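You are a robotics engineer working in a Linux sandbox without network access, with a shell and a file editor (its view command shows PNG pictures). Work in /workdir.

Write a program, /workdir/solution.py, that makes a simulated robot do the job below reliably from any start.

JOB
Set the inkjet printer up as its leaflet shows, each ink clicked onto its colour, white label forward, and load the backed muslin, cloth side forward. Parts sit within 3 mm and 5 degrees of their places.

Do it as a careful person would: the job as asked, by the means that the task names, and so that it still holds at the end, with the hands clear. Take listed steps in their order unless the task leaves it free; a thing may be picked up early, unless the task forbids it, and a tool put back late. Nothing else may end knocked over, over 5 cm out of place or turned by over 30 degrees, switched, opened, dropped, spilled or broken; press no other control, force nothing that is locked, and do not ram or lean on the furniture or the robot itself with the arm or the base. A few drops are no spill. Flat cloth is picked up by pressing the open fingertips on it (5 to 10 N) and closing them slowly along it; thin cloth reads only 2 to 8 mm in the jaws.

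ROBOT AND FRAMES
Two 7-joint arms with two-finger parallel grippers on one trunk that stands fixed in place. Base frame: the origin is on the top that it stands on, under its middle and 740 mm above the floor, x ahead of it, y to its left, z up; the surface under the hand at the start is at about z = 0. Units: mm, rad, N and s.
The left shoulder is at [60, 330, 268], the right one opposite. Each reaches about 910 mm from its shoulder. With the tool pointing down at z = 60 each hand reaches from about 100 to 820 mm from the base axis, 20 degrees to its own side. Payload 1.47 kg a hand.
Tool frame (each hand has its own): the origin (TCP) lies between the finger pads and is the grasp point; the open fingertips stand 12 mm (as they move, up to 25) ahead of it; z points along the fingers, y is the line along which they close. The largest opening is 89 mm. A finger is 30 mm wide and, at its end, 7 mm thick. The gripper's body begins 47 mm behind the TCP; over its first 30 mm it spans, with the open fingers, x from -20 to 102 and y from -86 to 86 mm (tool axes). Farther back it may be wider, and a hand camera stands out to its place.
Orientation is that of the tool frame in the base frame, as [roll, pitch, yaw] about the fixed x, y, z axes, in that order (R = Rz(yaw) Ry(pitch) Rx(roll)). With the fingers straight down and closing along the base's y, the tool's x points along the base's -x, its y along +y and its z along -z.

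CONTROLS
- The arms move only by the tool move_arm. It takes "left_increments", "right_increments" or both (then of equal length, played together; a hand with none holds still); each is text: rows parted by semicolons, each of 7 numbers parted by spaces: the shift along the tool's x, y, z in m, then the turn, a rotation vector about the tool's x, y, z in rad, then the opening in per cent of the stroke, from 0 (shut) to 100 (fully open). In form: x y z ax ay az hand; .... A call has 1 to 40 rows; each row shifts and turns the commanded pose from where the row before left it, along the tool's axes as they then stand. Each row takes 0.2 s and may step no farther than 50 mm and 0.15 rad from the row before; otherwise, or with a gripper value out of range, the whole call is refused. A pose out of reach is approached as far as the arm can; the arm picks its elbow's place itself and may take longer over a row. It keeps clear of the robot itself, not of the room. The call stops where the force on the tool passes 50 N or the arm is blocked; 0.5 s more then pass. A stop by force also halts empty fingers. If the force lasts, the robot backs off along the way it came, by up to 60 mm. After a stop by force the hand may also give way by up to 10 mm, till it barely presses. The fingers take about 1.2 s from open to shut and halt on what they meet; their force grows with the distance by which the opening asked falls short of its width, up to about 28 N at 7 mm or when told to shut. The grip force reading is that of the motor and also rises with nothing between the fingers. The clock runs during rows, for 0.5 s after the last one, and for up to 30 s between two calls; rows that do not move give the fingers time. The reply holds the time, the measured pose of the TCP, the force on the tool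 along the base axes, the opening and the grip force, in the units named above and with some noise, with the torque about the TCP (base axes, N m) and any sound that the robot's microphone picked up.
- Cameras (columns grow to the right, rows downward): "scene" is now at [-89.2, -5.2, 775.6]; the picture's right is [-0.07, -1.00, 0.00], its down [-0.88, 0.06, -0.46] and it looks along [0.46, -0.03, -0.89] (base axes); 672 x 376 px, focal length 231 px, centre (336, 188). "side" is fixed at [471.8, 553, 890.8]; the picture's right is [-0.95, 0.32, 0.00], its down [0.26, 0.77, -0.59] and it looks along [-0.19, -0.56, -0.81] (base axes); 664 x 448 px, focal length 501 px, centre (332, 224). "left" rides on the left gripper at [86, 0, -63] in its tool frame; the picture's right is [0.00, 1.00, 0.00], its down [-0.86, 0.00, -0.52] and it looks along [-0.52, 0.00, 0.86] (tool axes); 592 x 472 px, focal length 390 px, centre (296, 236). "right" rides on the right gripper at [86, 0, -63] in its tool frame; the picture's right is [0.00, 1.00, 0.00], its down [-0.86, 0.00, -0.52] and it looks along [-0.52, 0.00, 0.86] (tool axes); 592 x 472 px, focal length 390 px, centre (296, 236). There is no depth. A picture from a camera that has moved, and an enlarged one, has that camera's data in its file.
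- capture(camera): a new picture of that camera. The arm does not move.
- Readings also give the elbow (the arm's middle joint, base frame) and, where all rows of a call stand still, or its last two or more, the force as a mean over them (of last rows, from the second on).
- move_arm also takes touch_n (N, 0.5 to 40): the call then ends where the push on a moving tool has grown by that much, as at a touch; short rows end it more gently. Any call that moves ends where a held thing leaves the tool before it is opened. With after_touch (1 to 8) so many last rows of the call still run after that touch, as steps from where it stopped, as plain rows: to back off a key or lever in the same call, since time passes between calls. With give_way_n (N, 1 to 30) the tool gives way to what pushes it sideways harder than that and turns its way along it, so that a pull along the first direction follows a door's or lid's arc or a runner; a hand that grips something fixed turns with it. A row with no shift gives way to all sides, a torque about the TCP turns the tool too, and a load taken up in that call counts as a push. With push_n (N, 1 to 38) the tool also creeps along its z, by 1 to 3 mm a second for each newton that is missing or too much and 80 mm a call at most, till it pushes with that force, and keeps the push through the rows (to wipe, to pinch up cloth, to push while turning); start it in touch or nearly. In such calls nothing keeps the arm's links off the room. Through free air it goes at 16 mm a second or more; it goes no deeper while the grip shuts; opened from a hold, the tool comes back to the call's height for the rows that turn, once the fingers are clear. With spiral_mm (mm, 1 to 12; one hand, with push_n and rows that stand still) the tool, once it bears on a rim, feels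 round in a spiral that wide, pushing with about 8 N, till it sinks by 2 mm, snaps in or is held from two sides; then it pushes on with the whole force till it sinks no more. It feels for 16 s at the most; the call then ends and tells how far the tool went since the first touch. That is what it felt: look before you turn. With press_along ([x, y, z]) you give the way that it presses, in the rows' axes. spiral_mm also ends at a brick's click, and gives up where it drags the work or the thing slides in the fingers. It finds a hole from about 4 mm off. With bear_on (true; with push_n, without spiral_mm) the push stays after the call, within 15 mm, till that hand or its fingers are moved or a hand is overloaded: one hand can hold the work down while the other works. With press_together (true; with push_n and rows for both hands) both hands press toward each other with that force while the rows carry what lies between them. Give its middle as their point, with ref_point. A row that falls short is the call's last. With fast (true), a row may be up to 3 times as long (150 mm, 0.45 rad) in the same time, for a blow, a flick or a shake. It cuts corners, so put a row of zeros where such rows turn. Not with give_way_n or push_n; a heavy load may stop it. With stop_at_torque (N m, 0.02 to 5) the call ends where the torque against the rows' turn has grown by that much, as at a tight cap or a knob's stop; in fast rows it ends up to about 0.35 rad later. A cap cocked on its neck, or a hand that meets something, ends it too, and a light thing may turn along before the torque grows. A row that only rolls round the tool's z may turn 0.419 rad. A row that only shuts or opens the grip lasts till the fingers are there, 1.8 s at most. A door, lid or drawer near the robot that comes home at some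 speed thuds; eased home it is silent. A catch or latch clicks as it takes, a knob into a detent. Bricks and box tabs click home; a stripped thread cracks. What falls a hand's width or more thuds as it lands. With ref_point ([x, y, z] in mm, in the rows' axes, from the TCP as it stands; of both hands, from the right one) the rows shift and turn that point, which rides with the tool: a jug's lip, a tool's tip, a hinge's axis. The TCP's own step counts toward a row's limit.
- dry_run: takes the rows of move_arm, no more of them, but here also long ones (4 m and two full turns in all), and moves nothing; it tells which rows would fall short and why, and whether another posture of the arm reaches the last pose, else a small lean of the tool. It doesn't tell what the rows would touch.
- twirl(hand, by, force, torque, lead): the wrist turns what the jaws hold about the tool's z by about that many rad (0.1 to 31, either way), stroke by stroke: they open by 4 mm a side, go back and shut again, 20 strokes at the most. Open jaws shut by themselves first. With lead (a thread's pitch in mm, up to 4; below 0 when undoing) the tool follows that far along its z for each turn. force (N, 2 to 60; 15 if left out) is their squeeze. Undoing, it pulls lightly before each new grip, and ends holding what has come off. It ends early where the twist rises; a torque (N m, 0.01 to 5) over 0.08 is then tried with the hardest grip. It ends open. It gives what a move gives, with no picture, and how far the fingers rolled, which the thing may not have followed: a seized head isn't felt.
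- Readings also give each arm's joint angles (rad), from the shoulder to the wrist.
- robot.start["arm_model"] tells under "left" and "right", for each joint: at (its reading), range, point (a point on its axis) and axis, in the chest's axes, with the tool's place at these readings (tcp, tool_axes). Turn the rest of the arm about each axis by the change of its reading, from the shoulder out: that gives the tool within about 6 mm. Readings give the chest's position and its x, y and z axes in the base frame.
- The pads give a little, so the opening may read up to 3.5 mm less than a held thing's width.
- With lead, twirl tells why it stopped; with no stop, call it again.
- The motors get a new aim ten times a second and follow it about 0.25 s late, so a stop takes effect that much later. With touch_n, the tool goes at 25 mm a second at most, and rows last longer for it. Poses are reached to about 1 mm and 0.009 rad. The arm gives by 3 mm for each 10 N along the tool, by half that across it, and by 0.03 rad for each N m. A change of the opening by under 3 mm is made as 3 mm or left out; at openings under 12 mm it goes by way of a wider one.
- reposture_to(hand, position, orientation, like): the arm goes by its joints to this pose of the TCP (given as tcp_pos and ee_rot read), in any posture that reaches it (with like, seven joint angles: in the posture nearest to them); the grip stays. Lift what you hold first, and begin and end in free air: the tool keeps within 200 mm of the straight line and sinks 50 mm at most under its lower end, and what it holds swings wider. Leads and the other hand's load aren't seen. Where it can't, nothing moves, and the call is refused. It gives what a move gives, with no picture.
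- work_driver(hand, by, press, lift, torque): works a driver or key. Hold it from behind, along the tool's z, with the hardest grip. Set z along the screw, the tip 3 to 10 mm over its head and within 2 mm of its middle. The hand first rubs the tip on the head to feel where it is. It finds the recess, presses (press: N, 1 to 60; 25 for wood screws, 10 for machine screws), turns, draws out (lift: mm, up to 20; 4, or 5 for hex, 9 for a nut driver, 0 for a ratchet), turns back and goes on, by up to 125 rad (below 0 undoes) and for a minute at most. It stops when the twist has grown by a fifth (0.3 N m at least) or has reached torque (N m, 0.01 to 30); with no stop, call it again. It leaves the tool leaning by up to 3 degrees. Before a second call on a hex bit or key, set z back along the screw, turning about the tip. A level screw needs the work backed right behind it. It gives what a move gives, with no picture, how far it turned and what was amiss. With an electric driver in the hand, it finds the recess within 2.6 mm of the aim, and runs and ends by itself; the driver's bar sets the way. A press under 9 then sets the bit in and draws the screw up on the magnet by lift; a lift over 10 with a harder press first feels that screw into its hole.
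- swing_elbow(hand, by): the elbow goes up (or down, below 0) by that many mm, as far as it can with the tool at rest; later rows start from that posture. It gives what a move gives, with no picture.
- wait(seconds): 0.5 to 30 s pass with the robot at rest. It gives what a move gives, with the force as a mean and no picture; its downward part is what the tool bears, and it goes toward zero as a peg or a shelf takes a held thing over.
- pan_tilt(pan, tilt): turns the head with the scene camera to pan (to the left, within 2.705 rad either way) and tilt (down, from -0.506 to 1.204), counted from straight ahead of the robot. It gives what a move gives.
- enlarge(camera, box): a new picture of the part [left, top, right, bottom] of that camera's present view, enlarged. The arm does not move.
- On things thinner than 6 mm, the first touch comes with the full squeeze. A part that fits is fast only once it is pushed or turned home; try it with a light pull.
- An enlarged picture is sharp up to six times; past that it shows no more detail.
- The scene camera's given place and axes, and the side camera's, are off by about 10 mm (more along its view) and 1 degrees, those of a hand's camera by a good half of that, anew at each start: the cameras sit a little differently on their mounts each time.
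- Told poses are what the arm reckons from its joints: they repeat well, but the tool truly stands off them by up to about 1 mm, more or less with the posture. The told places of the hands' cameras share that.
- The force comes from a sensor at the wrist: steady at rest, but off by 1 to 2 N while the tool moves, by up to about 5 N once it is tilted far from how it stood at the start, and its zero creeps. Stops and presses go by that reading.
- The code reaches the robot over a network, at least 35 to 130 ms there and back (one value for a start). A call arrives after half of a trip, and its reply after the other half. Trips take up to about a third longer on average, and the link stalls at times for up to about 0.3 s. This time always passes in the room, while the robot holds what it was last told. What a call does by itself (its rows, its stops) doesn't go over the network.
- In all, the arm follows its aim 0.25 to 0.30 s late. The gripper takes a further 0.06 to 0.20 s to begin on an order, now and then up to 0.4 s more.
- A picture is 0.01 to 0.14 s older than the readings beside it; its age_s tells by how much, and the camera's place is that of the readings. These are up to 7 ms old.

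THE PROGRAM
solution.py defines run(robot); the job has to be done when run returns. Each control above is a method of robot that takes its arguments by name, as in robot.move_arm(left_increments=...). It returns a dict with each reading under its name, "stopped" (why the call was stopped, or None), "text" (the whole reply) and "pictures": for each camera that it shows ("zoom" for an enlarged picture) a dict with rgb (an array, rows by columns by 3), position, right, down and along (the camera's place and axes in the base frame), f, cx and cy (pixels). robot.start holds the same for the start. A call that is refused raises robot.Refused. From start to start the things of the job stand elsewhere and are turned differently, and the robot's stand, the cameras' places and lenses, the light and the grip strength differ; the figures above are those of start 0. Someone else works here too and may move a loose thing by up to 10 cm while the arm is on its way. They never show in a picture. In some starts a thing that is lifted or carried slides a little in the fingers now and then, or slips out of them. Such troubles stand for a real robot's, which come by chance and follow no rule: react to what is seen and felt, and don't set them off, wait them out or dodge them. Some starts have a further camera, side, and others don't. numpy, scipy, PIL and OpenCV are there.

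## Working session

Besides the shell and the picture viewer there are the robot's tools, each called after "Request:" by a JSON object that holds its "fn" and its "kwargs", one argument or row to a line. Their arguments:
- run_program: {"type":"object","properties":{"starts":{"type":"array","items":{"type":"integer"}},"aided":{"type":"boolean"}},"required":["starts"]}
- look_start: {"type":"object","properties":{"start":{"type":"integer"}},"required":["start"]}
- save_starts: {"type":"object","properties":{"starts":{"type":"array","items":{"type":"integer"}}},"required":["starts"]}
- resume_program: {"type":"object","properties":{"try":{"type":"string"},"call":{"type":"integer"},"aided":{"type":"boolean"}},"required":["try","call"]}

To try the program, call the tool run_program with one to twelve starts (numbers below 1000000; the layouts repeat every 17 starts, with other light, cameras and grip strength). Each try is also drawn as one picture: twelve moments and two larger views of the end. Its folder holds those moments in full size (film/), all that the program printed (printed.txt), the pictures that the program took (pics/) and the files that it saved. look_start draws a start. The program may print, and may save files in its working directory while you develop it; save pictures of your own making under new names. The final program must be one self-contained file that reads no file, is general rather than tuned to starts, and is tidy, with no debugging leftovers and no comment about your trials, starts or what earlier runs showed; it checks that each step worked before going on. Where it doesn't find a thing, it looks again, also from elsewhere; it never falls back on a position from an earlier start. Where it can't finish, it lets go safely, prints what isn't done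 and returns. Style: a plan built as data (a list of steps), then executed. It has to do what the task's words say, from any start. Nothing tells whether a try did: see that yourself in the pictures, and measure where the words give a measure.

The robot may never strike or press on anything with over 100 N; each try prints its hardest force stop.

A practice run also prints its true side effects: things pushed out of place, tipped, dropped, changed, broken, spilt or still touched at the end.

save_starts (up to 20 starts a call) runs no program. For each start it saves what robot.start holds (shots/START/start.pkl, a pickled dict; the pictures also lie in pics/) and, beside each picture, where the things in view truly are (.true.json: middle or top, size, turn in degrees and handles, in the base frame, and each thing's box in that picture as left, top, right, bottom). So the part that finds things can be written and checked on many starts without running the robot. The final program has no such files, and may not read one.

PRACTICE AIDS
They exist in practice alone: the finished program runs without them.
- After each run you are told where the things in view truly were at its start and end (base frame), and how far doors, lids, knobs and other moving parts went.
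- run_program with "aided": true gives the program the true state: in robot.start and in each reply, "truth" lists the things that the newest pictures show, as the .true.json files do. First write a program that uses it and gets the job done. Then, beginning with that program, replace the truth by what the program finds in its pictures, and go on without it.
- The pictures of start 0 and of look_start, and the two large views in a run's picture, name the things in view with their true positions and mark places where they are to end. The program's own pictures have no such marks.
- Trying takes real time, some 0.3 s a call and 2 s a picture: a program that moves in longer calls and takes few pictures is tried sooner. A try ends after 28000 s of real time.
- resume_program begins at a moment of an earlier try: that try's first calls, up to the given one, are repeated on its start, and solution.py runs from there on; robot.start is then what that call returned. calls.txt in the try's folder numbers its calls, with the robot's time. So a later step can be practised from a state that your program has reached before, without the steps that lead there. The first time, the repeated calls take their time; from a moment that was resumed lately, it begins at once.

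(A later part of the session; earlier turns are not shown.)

```bash
cd /workdir && wc -l src/* dev/*.py && cat src/p1_geometry.py src/p2_shapes.py
```

```text
  133 src/p1_geometry.py
  101 src/p2_shapes.py
  117 src/p3_arm.py
  228 src/p4_vision.py
  187 src/p5_hand.py
   63 dev/collect.py
   13 dev/lay.py
   29 dev/lib.py
   13 dev/m1.py
   19 dev/m2.py
   26 dev/m3.py
   11 dev/m4.py
   11 dev/m5.py
   11 dev/mos.py
   14 dev/t_arm.py
   22 dev/t_det.py
   40 dev/t_dim.py
   12 dev/t_pr.py
   12 dev/t_pr2.py
    7 dev/t_sh.py
  102 dev/tools.py
   42 dev/x0.py
   81 dev/x1.py
 1294 total
"""Set up the inkjet printer as its leaflet shows, and load the backed muslin.

Every thing is known by its shape alone. The hand cameras find the shapes, a planner picks grasps
and resting places that fit between them, and each step of PLAN is checked by touch and by sight.
Lengths are in mm; a pose is a 4 x 4 matrix in the base frame unless its name says otherwise.
"""
import itertools
import math
from dataclasses import dataclass, field

import cv2
import numpy as np
from scipy.spatial.transform import Rotation


class Trouble(Exception):
    """A move or a step did not go as planned."""


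# ---------------------------------------------------------------- geometry

def shift(x=0.0, y=0.0, z=0.0):
    result = np.eye(4)
    result[:3, 3] = x, y, z
    return result


def twist(motion):
    """The pose given by a shift and a rotation vector."""
    result = shift(*motion[:3])
    result[:3, :3] = cv2.Rodrigues(np.array(motion[3:], float))[0]
    return result


def untwist(pose):
    return np.r_[pose[:3, 3], Rotation.from_matrix(pose[:3, :3]).as_rotvec()]


def turn(axis, degrees):
    return twist(np.eye(6)[3 + 'xyz'.index(axis)] * math.radians(degrees))


def inverse(pose):
    return np.linalg.inv(pose)


def carry(pose, points):
    return np.asarray(points, float) @ pose[:3, :3].T + pose[:3, 3]


def apart(first, second):
    """The distance and the angle in degrees between two poses."""
    motion = untwist(inverse(first) @ second)
    return np.linalg.norm(motion[:3]), math.degrees(np.linalg.norm(motion[3:]))


def unit(vectors):
    return vectors / np.maximum(np.linalg.norm(vectors, axis=-1, keepdims=True), 1e-9)


def dot(first, second):
    return (first * second).sum(-1)


class Boxes:
    """A set of boxes, given by their frames and half sizes. Frames may have leading batch axes."""

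    def __init__(self, frames, halves):
        self.frames, self.halves = frames, halves

    @classmethod
    def spanning(cls, *spans):
        """Boxes along the axes, each given as (x0, x1, y0, y1, z0, z1)."""
        spans = np.array(spans, float).reshape(-1, 3, 2)
        frames = np.tile(np.eye(4), (len(spans), 1, 1))
        frames[:, :3, 3] = spans.mean(2)
        return cls(frames, np.abs(spans[..., 1] - spans[..., 0]) / 2)

    def __add__(self, other):
        return Boxes(np.concatenate([self.frames, other.frames], -3), np.r_[self.halves, other.halves])

    def at(self, poses):
        return Boxes(poses[..., None, :, :] @ self.frames, self.halves)

    def grown(self, by):
        return Boxes(self.frames, self.halves + by)

    def _bounds(self):
        frames = self.frames.reshape(-1, 4, 4)
        halves = np.broadcast_to(self.halves, self.frames.shape[:-2] + (3,)).reshape(-1, 3)
        return frames, halves, dot(np.abs(frames[:, :3, :3]), halves[:, None])

    def clearance(self, other, enough=40.0):
        """The least gap to the other boxes for each batch entry; below zero where they overlap."""
        (fa, ha, reach_a), (fb, hb, reach_b) = self._bounds(), other._bounds()
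        close = np.ones((len(fa), len(fb)), bool)
        for k in range(3):
            close &= np.abs(fa[:, k, 3, None] - fb[:, k, 3]) < reach_a[:, k, None] + reach_b[:, k] + enough
        a, b = np.nonzero(close)
        ha, hb = ha[a], hb[b]
        relative = inverse(fa)[a] @ fb[b]
        r, t = relative[:, :3, :3], relative[:, :3, 3]
        size = np.abs(r)
        own_faces = np.abs(t) - ha - dot(size, hb[:, None])
        other_faces = np.abs((t[..., None] * r).sum(1)) - hb - (size * ha[..., None]).sum(1)
        i, j = [1, 2, 0], [2, 0, 1]
        crossed = (np.abs(t[:, j, None] * r[:, i] - t[:, i, None] * r[:, j])
                   - ha[:, i, None] * size[:, j] - ha[:, j, None] * size[:, i]
                   - hb[:, None, i] * size[:, :, j] - hb[:, None, j] * size[:, :, i])
        crossed /= np.sqrt(np.maximum(1 - r ** 2, 0.01))
        crossed[size > 0.99] = -np.inf
        gaps = np.full(len(fa), enough, float)
        np.minimum.at(gaps, a, np.c_[own_faces, other_faces, crossed.reshape(-1, 9)].max(1))
        return gaps.reshape(self.frames.shape[:-2]).min(-1)

    def hide(self, points, eye):
        """Which of the points cannot be seen from the eye."""
        if not len(points):
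            return np.zeros(0, bool)
        middle = points.mean(0)
        spread = np.linalg.norm(points - middle, axis=1).max()
        offsets, ray = self.frames[:, :3, 3] - middle, eye - middle
        nearest = np.clip(offsets @ ray / (ray @ ray), 0, 1)[:, None] * ray
        near = np.linalg.norm(offsets - nearest, axis=1) < spread + np.linalg.norm(self.halves, axis=1)
        frames, halves = self.frames[near], self.halves[near, None] - 0.25
        start = (points - frames[:, None, :3, 3]) @ frames[:, :3, :3]
        way = (eye - points) @ frames[:, :3, :3] + 1e-9
        first, second = (-halves - start) / way, (halves - start) / way
        enters, leaves = np.minimum(first, second).max(2), np.maximum(first, second).min(2)
        return ((enters < leaves) & (leaves > 0) & (enters < 1)).any(0)


NOTHING = Boxes.spanning()


# ---------------------------------------------------------------- shapes

def frame_lines(x0, x1, y0, y1, z, inset=0.0):
    """The four sides of a level rectangle, each stopping short of the corners by the inset."""
    return [((x0 + inset, y, z), (x1 - inset, y, z)) for y in (y0, y1)] + \
           [((x, y0 + inset, z), (x, y1 - inset, z)) for x in (x0, x1)]


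def box_lines(x0, x1, y0, y1, z0, z1):
    return frame_lines(x0, x1, y0, y1, z0) + frame_lines(x0, x1, y0, y1, z1) + \
        [((x, y, z0), (x, y, z1)) for x in (x0, x1) for y in (y0, y1)]


def walls(inner, outer, z0, z1):
    """The four boxes between two level rectangles, each given as (x0, x1, y0, y1)."""
    return [(outer[0], inner[0], *outer[2:], z0, z1), (inner[1], outer[1], *outer[2:], z0, z1),
            (*outer[:2], outer[2], inner[2], z0, z1), (*outer[:2], inner[3], outer[3], z0, z1)]


def centred(x, y, half_x, half_y):
    return x - half_x, x + half_x, y - half_y, y + half_y


def patch(x0, x1, y0, y1, z0, z1):
    """Sample points spread over a flat piece of surface."""
    axes = [np.linspace(a, b, 1 if a == b else 4) for a, b in ((x0, x1), (y0, y1), (z0, z1))]
    return np.array(list(itertools.product(*axes)))


@dataclass(eq=False)
class Shape:
    """What a kind of thing looks like and what room it takes, in its own axes."""
    spans: list
    lines: list
    rods: list = ()
    rests: list = (np.eye(4),)
    period: int = 180
    spacing: float = 3.0

    def __post_init__(self):
        self.solid = Boxes.spanning(*self.spans)
        self.corners = np.array([corner for span in self.spans
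                                 for corner in itertools.product(span[0:2], span[2:4], span[4:6])], float)
        self.radius = np.linalg.norm(self.corners, axis=1).max()

    def height(self, pose):
        """How far above its lowest point the thing's origin is."""
        return -(self.corners @ pose[2, :3]).min()

    def edges(self, eye):
        """Points along the edges as seen from the eye, their directions and the line that each lies on."""
        lines = list(self.lines)
        facing = unit(eye * [0, 1, 1])
        across = np.cross([1, 0, 0], facing)
        for x0, x1, radius, ends in self.rods:
            lines += [((x0, 0, 0) + s * radius * across, (x1, 0, 0) + s * radius * across) for s in (-1, 1)]
            arc = radius * np.array([math.cos(a) * facing + math.sin(a) * across for a in (-0.9, -0.3, 0.3, 0.9)])
            lines += [((x, 0, 0) + a, (x, 0, 0) + b) for x in ends for a, b in zip(arc, arc[1:])]
        begin, end = np.array(lines, float).transpose(1, 0, 2)
        counts = np.maximum(1, np.round(np.linalg.norm(end - begin, axis=1) / self.spacing)).astype(int)
        owner = np.repeat(np.arange(len(lines)), counts)
        share = np.concatenate([(np.arange(n) + 1) / (n + 1) for n in counts])[:, None]
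        return begin[owner] + share * (end - begin)[owner], unit(end - begin)[owner], owner


INKS = ('black', 'grey', 'blue', 'pink', 'yellow', 'red')
SLOTS = (-45, -27, -9, 9, 27, 45)
CAVITY, RECESS = (-109.7, 109.7, -81.8, 47.6), (-114, 114, -86, 52)
CARRIAGE, SOCKET = centred(-35, -36, 59.2, 28.3), centred(72, -36, 21.7, 26.7)

PRINTER = Shape(
    spans=walls(RECESS, (-145, 145, -97.5, 97.5), 0, 95) + walls(CAVITY, RECESS, 0, 91) + [(*CAVITY, 0, 34)]
    + walls(centred(-35, -36, 56, 25), CARRIAGE, 34, 49) + walls(centred(72, -36, 18.5, 23.5), SOCKET, 34, 54)
    + [(*centred(x, 22, 3.1, 9.1), 34, 74) for x in (-82, 82)] + [(-110, 110, -6, 0, 42, 48)],
    lines=frame_lines(-145, 145, -97.5, 97.5, 95, 18) + frame_lines(*RECESS, 95) + frame_lines(*CAVITY, 91)
    + frame_lines(*centred(0, 64, 56.4, 4.1), 95) + frame_lines(*centred(0, 84, 47.7, 4.4), 95)
    + frame_lines(*CARRIAGE, 49) + frame_lines(*SOCKET, 54), period=360, spacing=6)
TRAY = Shape(spans=[(-125, 125, -140, 140, 0, 6)] + walls((-121, 121, -136, 136), (-125, 125, -140, 140), 0, 8.5),
             lines=frame_lines(-125, 125, -140, 140, 8), spacing=10)
ROLLER = Shape(spans=[(-106, 106, -2.8, 2.8, -2.8, 2.8)] + [(x - 12, x + 12, -6.3, 6.3, -6.3, 6.3) for x in (-42, 0, 42)]
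               + [(-102, -94, -8, 8, -8, 8)], lines=[], period=360,
               rods=[(x - 12, x + 12, 9, (x - 12, x + 12)) for x in (-42, 0, 42)]
               + [(-92, -56, 4, ()), (-28, -14, 4, ()), (14, 28, 4, ()), (56, 106, 4, (106,)), (-102, -94, 11.5, (-102, -94))])
PAD = Shape(spans=[(-18, 18, -23, 23, -22, 22)],
            lines=box_lines(-17.85, 17.85, -22.85, 22.85, -22, 21.9)
            + [((-12, y + side, 22.2), (12, y + side, 22.2)) for y in range(-14, 15, 7) for side in (-2.05, 2.05)])
HEAD = Shape(spans=walls((-53.5, 53.5, -22.5, 22.5), (-55.5, 55.5, -24.5, 24.5), -11, 10.5) + [(-55.5, 55.5, -24.5, 24.5, -11, -6)]
             + [(x + 7.5, x + 10.5, -22, 22, -11, 6.6) for x in SLOTS[:-1]],
             lines=box_lines(-55.5, 55.5, -24.5, 24.5, -11, 10.5)
             + [((x + side, -20, 6.6), (x + side, 20, 6.6)) for x in SLOTS[:-1] for side in (7.5, 10.5)])
CARTRIDGE = Shape(spans=[(-7, 7, -21, 21, -20, 20)], lines=box_lines(-7, 7, -21, 21, -20, 20),
                  rests=[np.eye(4), turn('y', 90)])
COVER = Shape(spans=[(-113.7, 113.7, -68.6, 68.6, -9.5, -6.5), (-28, 28, -7, 7, -7, 9.5)],
              lines=frame_lines(-113.7, 113.7, -68.6, 68.6, -7) + frame_lines(-28, 28, -6, 6, 8.5, 3), spacing=5)
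SUPPORT = Shape(spans=[(-60, 60, -1.8, 1.8, -22.5, 52.5), (-45, 45, -1.8, 1.8, -52.5, -22.5)], spacing=4,
                lines=[line for y in (-1.8, 1.8) for s in (-1, 1) for line in (
                    ((0, y, 52.5), (s * 46, y, 52.5)), ((s * 60, y, -22), (s * 60, y, 38)), ((s * 45, y, -22.5), (s * 60, y, -22.5)),
                    ((s * 45, y, -52), (s * 45, y, -23)), ((0, y, -52.5), (s * 45, y, -52.5)))])
SHEET = Shape(spans=[(-52.5, 52.5, -0.65, 0.65, -74, 74)], lines=box_lines(-52.5, 52.5, -0.65, 0.65, -74, 74), spacing=5)
```

```bash
cd /workdir && cat src/p3_arm.py src/p5_hand.py
```

```text
# ---------------------------------------------------------------- arms

HANDS = ('right', 'left')
FULL_GAP = 88.8
DOWN = turn('y', 180)


def tip_reach(gap):
    """How far the fingertips stand ahead of the tool's origin; they swing on 55 mm links."""
    return math.sqrt(55 ** 2 - (gap / 2 - 8.94) ** 2) - 30.04


def finger_boxes(gap):
    tip, half = tip_reach(gap), gap / 2
    return Boxes.spanning(*[span for s in (-1, 1) for span in (
        (-15, 15, s * half, s * (half + 7), tip - 40, tip),
        (-8, 8, s * (half + 7), s * (half + 13), tip - 40, tip - 10))])


def palm_boxes(gap):
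    """The knuckles, the gripper's body and its camera."""
    tip, half = tip_reach(gap), gap / 2
    wide = max(55, min(half + 50, 86))
    return Boxes.spanning((-10, 10, -half - 28, -half, tip - 55, tip - 40), (-10, 10, half, half + 28, tip - 55, tip - 40),
                          (-10, 10, -wide, wide, -75, tip - 55), (-28, 28, -54, 54, -80, -47),
                          (-39, 39, -54, 54, -150, -80), (-59, -39, -19, 19, -126, -84), (30, 112, -24, 24, -100, -58))


class Arm:
    """The kinematics of one arm, for many postures at once."""

    def __init__(self, start, hand):
        model, chest = start['arm_model'][hand], np.array(start['chest position'])
        self.known = np.array(model['at'])
        self.low, self.high = np.array(model['range']).T + [[0.04], [-0.04]]
        self.points, self.axes = np.array(model['point']) + chest, unit(np.array(model['axis']))
        self.tool = shift(*(chest + model['tcp']))
        self.tool[:3, :3] = Rotation.from_matrix(np.array(model['tool_axes']).T).as_matrix()
        self.crosses = np.cross(np.eye(3), self.axes[:, None])
        self.foot = self.points[0] * [1, 1, 0]
        self.column = Boxes.spanning((-63, 63, -40, 40, 0, 300), (-40, 40, -63, 63, 0, 300), (-53, 53, -53, 53, 0, 300)
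                                     ).at(shift(*self.foot))
        self.links = [self._link(*link) for link in ((1, 1, 2, 65), (3, 3, 4, 58), (5, 5, 6, 42))]

    def _link(self, joint, begin, end, radius):
        along = self.points[end] - self.points[begin]
        frame = shift(*(self.points[begin] + along / 2))
        across = unit(np.cross(self.axes[joint], along))
        frame[:3, :3] = np.c_[across, np.cross(unit(along), across), unit(along)]
        return joint, frame, [radius, radius, np.linalg.norm(along) / 2 + 0.7 * radius]

    def chain(self, joints):
        """How each link is displaced from the model's posture."""
        angles = (joints - self.known)[..., None, None]
        spins = np.eye(3) + np.sin(angles) * self.crosses + (1 - np.cos(angles)) * (self.crosses @ self.crosses)
        links = np.tile(np.eye(4), (len(joints), 7, 1, 1))
        links[..., :3, :3] = spins
        links[..., :3, 3] = self.points - dot(spins, self.points[:, None])
        for k in range(1, 7):
            links[:, k] = links[:, k - 1] @ links[:, k]
        return links

    def tool_poses(self, joints):
        return self.chain(joints)[:, 6] @ self.tool

    def link_boxes(self, joints, first=0):
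        chain, links = self.chain(joints), self.links[first:]
        return Boxes(np.stack([chain[:, joint] @ frame for joint, frame, _ in links], 1),
                     np.array([halves for _, _, halves in links]))

    def _guess(self, goals, wrist):
        place = goals[:, :3, 3] - 247 * goals[:, :3, 2] - self.foot
        joints = np.tile([0, -0.4, 0, 2.3, *wrist, 0], (len(goals), 1))
        joints[:, 0] = self.axes[0, 2] * np.arctan2(place[:, 1], place[:, 0])
        relative = self.tool_poses(joints)[:, :3, :3].transpose(0, 2, 1) @ goals[:, :3, :3]
        roll = np.arctan2(relative[:, 1, 0] - relative[:, 0, 1], relative[:, 0, 0] + relative[:, 1, 1])
        joints[:, 6] = roll * np.sign(self.axes[6] @ self.tool[:3, 2])
        return joints

    def follow(self, goals, joints, wrap=False):
        """The postures for the tool poses that lie next to the given ones, and which were reached."""
        joints = np.array(joints, float)
        low, high = self.low.copy(), self.high.copy()
        if wrap:
            low[6], high[6] = -9, 9
        errors, busy = np.zeros(len(goals)), np.arange(len(goals))
        for step in range(30):
            chain = self.chain(joints[busy])
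            tool, goal = chain[:, 6] @ self.tool, goals[busy]
            axes = dot(chain[..., :3, :3], self.axes[:, None])
            pivots = dot(chain[..., :3, :3], self.points[:, None]) + chain[..., :3, 3]
            jacobian = np.concatenate([np.cross(axes, tool[:, None, :3, 3] - pivots) / 300, axes], 2)
            error = np.c_[(goal - tool)[:, :3, 3] / 300, np.cross(tool[:, :3, :3], goal[:, :3, :3], axis=1).sum(2) / 2]
            errors[busy] = np.abs(goal - tool)[:, :3].max(1).dot([1, 1, 1, 1 / 300])
            pull = joints[busy] * [0, 0, -0.5, 0, 0, 0, 0] * (step < 12)
            rest = error - (jacobian * pull[..., None]).sum(1)
            normal = jacobian.transpose(0, 2, 1) @ jacobian + 1e-3 * np.eye(6)
            change = pull + (jacobian @ np.linalg.solve(normal, rest[..., None]))[..., 0]
            largest = np.abs(change).max(1)
            joints[busy] = np.clip(joints[busy] + change / np.maximum(1, largest / 0.4)[:, None], low, high)
            busy = busy[largest > 3e-4]
            if not len(busy):
                break
        joints[:, 6] = (joints[:, 6] + math.pi) % (2 * math.pi) - math.pi
        return joints, (errors < 4e-3) & (np.abs(joints[:, 6]) <= self.high[6] + 1e-6)

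    def solve(self, goals):
        """Elbow-up postures for the tool poses, and which were reached."""
        return self.follow(goals, self._guess(goals, (0, 1.25)), wrap=True)

    def strain(self, joints):
        """How awkward the postures are: near a limit, twisted, or with the wrist stretched straight."""
        slack = np.minimum(joints - self.low, self.high - joints)
        return (4 * np.maximum(0, 0.3 - slack).sum(1) + 0.5 * np.abs(joints[:, 2]) + 0.2 * np.abs(joints[:, 4])
                + 3 * np.maximum(0, 0.5 - joints[:, 5]) + 2 * np.maximum(0, 0.6 - joints[:, 3]))


# ---------------------------------------------------------------- hands

SWING_ROOM = 25.0


class Hand:
    """One arm with its gripper and camera, and what it holds."""

    def __init__(self, robot, name, scene):
        self.robot, self.name, self.scene = robot, name, scene
        self.arm = Arm(robot.start, name)
        self.reading = robot.start
        self.camera = Camera(inverse(self.pose) @ camera_frame(robot.start['pictures'][name]))
        self.opening = self.gap
        self.held = self.hold = self.other = None

    @property
    def pose(self):
        result = shift(*self.reading[self.name + '_tcp_pos'])
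        result[:3, :3] = Rotation.from_euler('xyz', self.reading[self.name + '_ee_rot']).as_matrix()
        return result

    @property
    def joints(self):
        return np.array(self.reading[self.name + '_joint angles'])

    @property
    def gap(self):
        return self.reading[self.name + '_finger_gap']

    def boxes(self):
        gripper = (finger_boxes(self.gap) + palm_boxes(self.gap)).at(self.pose)
        links = self.arm.link_boxes(self.joints[None])
        return gripper + Boxes(links.frames[0], links.halves)

    def surroundings(self, without=()):
        return self.scene.solids([self.held, *without]) + self.other.boxes() + self.other.arm.column

    def room(self, joints, gap, obstacles, load=NOTHING):
        """The least clearance of the arm, its gripper and a load, in each of the postures."""
        gripper = (finger_boxes(gap) + palm_boxes(gap) + load).at(self.arm.tool_poses(joints))
        return np.minimum.reduce([gripper.clearance(obstacles + self.arm.column),
                                  self.arm.link_boxes(joints).clearance(obstacles),
                                  self.arm.link_boxes(joints, 2).clearance(self.arm.column)])

    def _load(self):
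        return self.held.shape.solid.at(self.hold) if self.held else NOTHING

    def _order(self, control, **arguments):
        try:
            self.reading = getattr(self.robot, control)(**arguments)
        except self.robot.Refused as refusal:
            raise Trouble(f'the {self.name} arm refused a move: {refusal}') from None
        if self.held:
            self.held.pose = self.pose @ self.hold
        return self.reading

    def _rows(self, goal, step):
        motion = untwist(inverse(self.pose) @ goal)
        count = max(1, math.ceil(np.linalg.norm(motion[:3]) / step), math.ceil(np.linalg.norm(motion[3:]) / 0.1))
        count = min(count, 40)
        motion /= count
        rows = [np.r_[motion[:3] @ twist(k * motion)[:3, :3] / 1000, motion[3:]] for k in range(count)]
        return self._text(rows)

    def _text(self, rows):
        share = 100 * min(self.opening / FULL_GAP, 1)
        return {self.name + '_increments': ';'.join(' '.join(f'{v:.6f}' for v in (*row, share)) for row in rows)}

    def stay(self, rows=1, **guards):
        return self._order('move_arm', **self._text(np.zeros((rows, 6))), **guards)

    def open_to(self, gap):
        if abs(gap - self.opening) > 0.1:
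            self.opening = gap
            self.stay()

    def glide(self, goal, step=35.0):
        """Move in a straight line through free air."""
        self._order('move_arm', **self._rows(goal, step))
        self._check_arrival(goal)

    def feel_to(self, goal, force):
        """Move slowly in a straight line; tell whether a touch ended the move."""
        return bool(self._order('move_arm', **self._rows(goal, 3.0), touch_n=force)['stopped'])

    def can_glide(self, goal):
        return 'would fall short: row' not in self.robot.dry_run(**self._rows(goal, 35.0))['text']

    def _check_arrival(self, goal):
        distance, angle = apart(self.pose, goal)
        if distance > 6 or angle > 3:
            raise Trouble(f'the {self.name} hand fell short: {self.reading["stopped"]}')

    def _swing(self, begin, end):
        """Go from posture to posture, in parts where the tool would stray far from a straight line."""
        poses = self.arm.tool_poses(np.linspace(begin, end, 9))
        places = poses[:, :3, 3]
        strays = np.linalg.norm(places - np.linspace(places[0], places[-1], 9), axis=1).max()
        if strays > 140 or places[:, 2].min() < places[[0, -1], 2].min() - 30:
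            self._swing(begin, (begin + end) / 2)
            self._swing((begin + end) / 2, end)
        elif np.abs(end - begin).max() > 0.003:
            self._order('reposture_to', hand=self.name, position=places[-1].tolist(), like=end.tolist(),
                        orientation=Rotation.from_matrix(poses[-1, :3, :3]).as_euler('xyz').tolist())
            self._check_arrival(poses[-1])

    def _ladder(self, joints, obstacles):
        """The posture, and those straight above it that can be reached without coming nearer to anything."""
        heights = np.arange(0, 281, 20)
        poses = np.array([shift(z=z) for z in heights]) @ self.arm.tool_poses(joints[None])
        postures, reached = self.arm.follow(poses, np.tile(joints, (len(poses), 1)))
        postures[0] = joints
        room = self.room(postures, self.gap, obstacles, self._load())
        smooth = np.abs(np.diff(postures, axis=0, prepend=postures[:1])).max(1) < 0.6
        usable = np.logical_and.accumulate(reached & smooth & (room >= min(room[0], 10) - 2))
        return [(heights[k], poses[k], postures[k], room[k]) for k in (0, 2, 5, 9, 14) if usable[k] or k == 0]

    def _route(self, begin, end):
        """The lowest clear way between two postures, as the rungs above them that a swing can join."""
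        obstacles = self.surroundings()
        pairs = itertools.product(self._ladder(begin, obstacles), self._ladder(end, obstacles))
        pairs = sorted(pairs, key=lambda pair: pair[0][0] + pair[1][0])
        for least in (SWING_ROOM, 10, -math.inf):
            for first, last in pairs:
                needed = min(SWING_ROOM, first[3], last[3])
                count = int(np.abs(last[2] - first[2]).max() / 0.05) + 3
                if needed >= least and self.room(np.linspace(first[2], last[2], count), self.gap, obstacles,
                                                 self._load()).min() >= needed - 1:
                    return first, last
        return None

    def travel(self, goal, joints=None):
        """Carry the hand to a pose, clear of all that is known."""
        if joints is None:
            (joints,), (reached,) = self.arm.solve(goal[None])
            if not reached:
                raise Trouble(f'the {self.name} hand cannot reach there')
        for stops in ([joints], [self._high_posture(0), joints]):
            routes = [self._route(begin, end) for begin, end in zip([self.joints] + stops, stops)]
            if all(routes):
                break
        else:
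            raise Trouble(f'the {self.name} hand has no clear way')
        for (first, last), stop in zip(routes, stops):
            if first[0]:
                self.glide(first[1])
            self._swing(self.joints, last[2])
            if last[0]:
                self.glide(self.arm.tool_poses(stop[None])[0])

    def _high_posture(self, bearing):
        heading = turn('z', bearing * np.sign(self.arm.foot[1]))
        goal = shift(*self.arm.foot) @ heading @ shift(230, 0, 400) @ turn('z', 180) @ DOWN
        return self.arm.solve(goal[None])[0][0]

    def park(self, bearings=(45, 30, 15, 0)):
        """Get out of the way: high up, and turned as far outward as the room allows."""
        postures = np.array([self._high_posture(bearing) for bearing in bearings])
        clear = self.room(postures, FULL_GAP, self.surroundings()) >= SWING_ROOM
        joints = postures[clear.argmax() if clear.any() else -1]
        if np.abs(joints - self.joints).max() > 0.2:
            self.travel(self.arm.tool_poses(joints[None])[0], joints)

    def viewpoints(self, target, distance, tilts):
        """The clear places from which the camera looks at a point: tool poses, postures and their effort."""
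        aims = [shift(*target) @ turn('z', yaw) @ turn('y', -tilt) @ turn('z', 90) @ turn('x', 180) @ shift(z=-distance)
                for yaw in range(0, 360, 15) for tilt in tilts]
        poses = np.array(aims) @ inverse(self.camera.seat)
        joints, reached = self.arm.solve(poses)
        poses, joints = poses[reached], joints[reached]
        clear = self.room(joints, self.gap, self.surroundings(), self._load()) >= SWING_ROOM
        poses, joints = poses[clear], joints[clear]
        return poses, joints, self.arm.strain(joints) + 0.15 * np.abs(joints - self.joints).max(1, initial=0)

    def snap(self, zoom=1.0):
        if zoom > 1:
            size = np.array(self.robot.start['pictures'][self.name]['rgb'].shape[1::-1])
            box = np.r_[size * (1 - 1 / zoom), size * (1 + 1 / zoom)] / 2
            data = self.robot.enlarge(camera=self.name, box=[int(v) for v in box])['pictures']['zoom']
        else:
            data = self.robot.capture(camera=self.name)['pictures'][self.name]
        screens = finger_boxes(self.gap).grown(0.8).at(self.pose) + palm_boxes(self.gap).at(self.pose) \
            + self.other.boxes() + self.arm.column
        return Picture(data, self.camera, Boxes(np.delete(screens.frames, 10, 0), np.delete(screens.halves, 10, 0)))
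```

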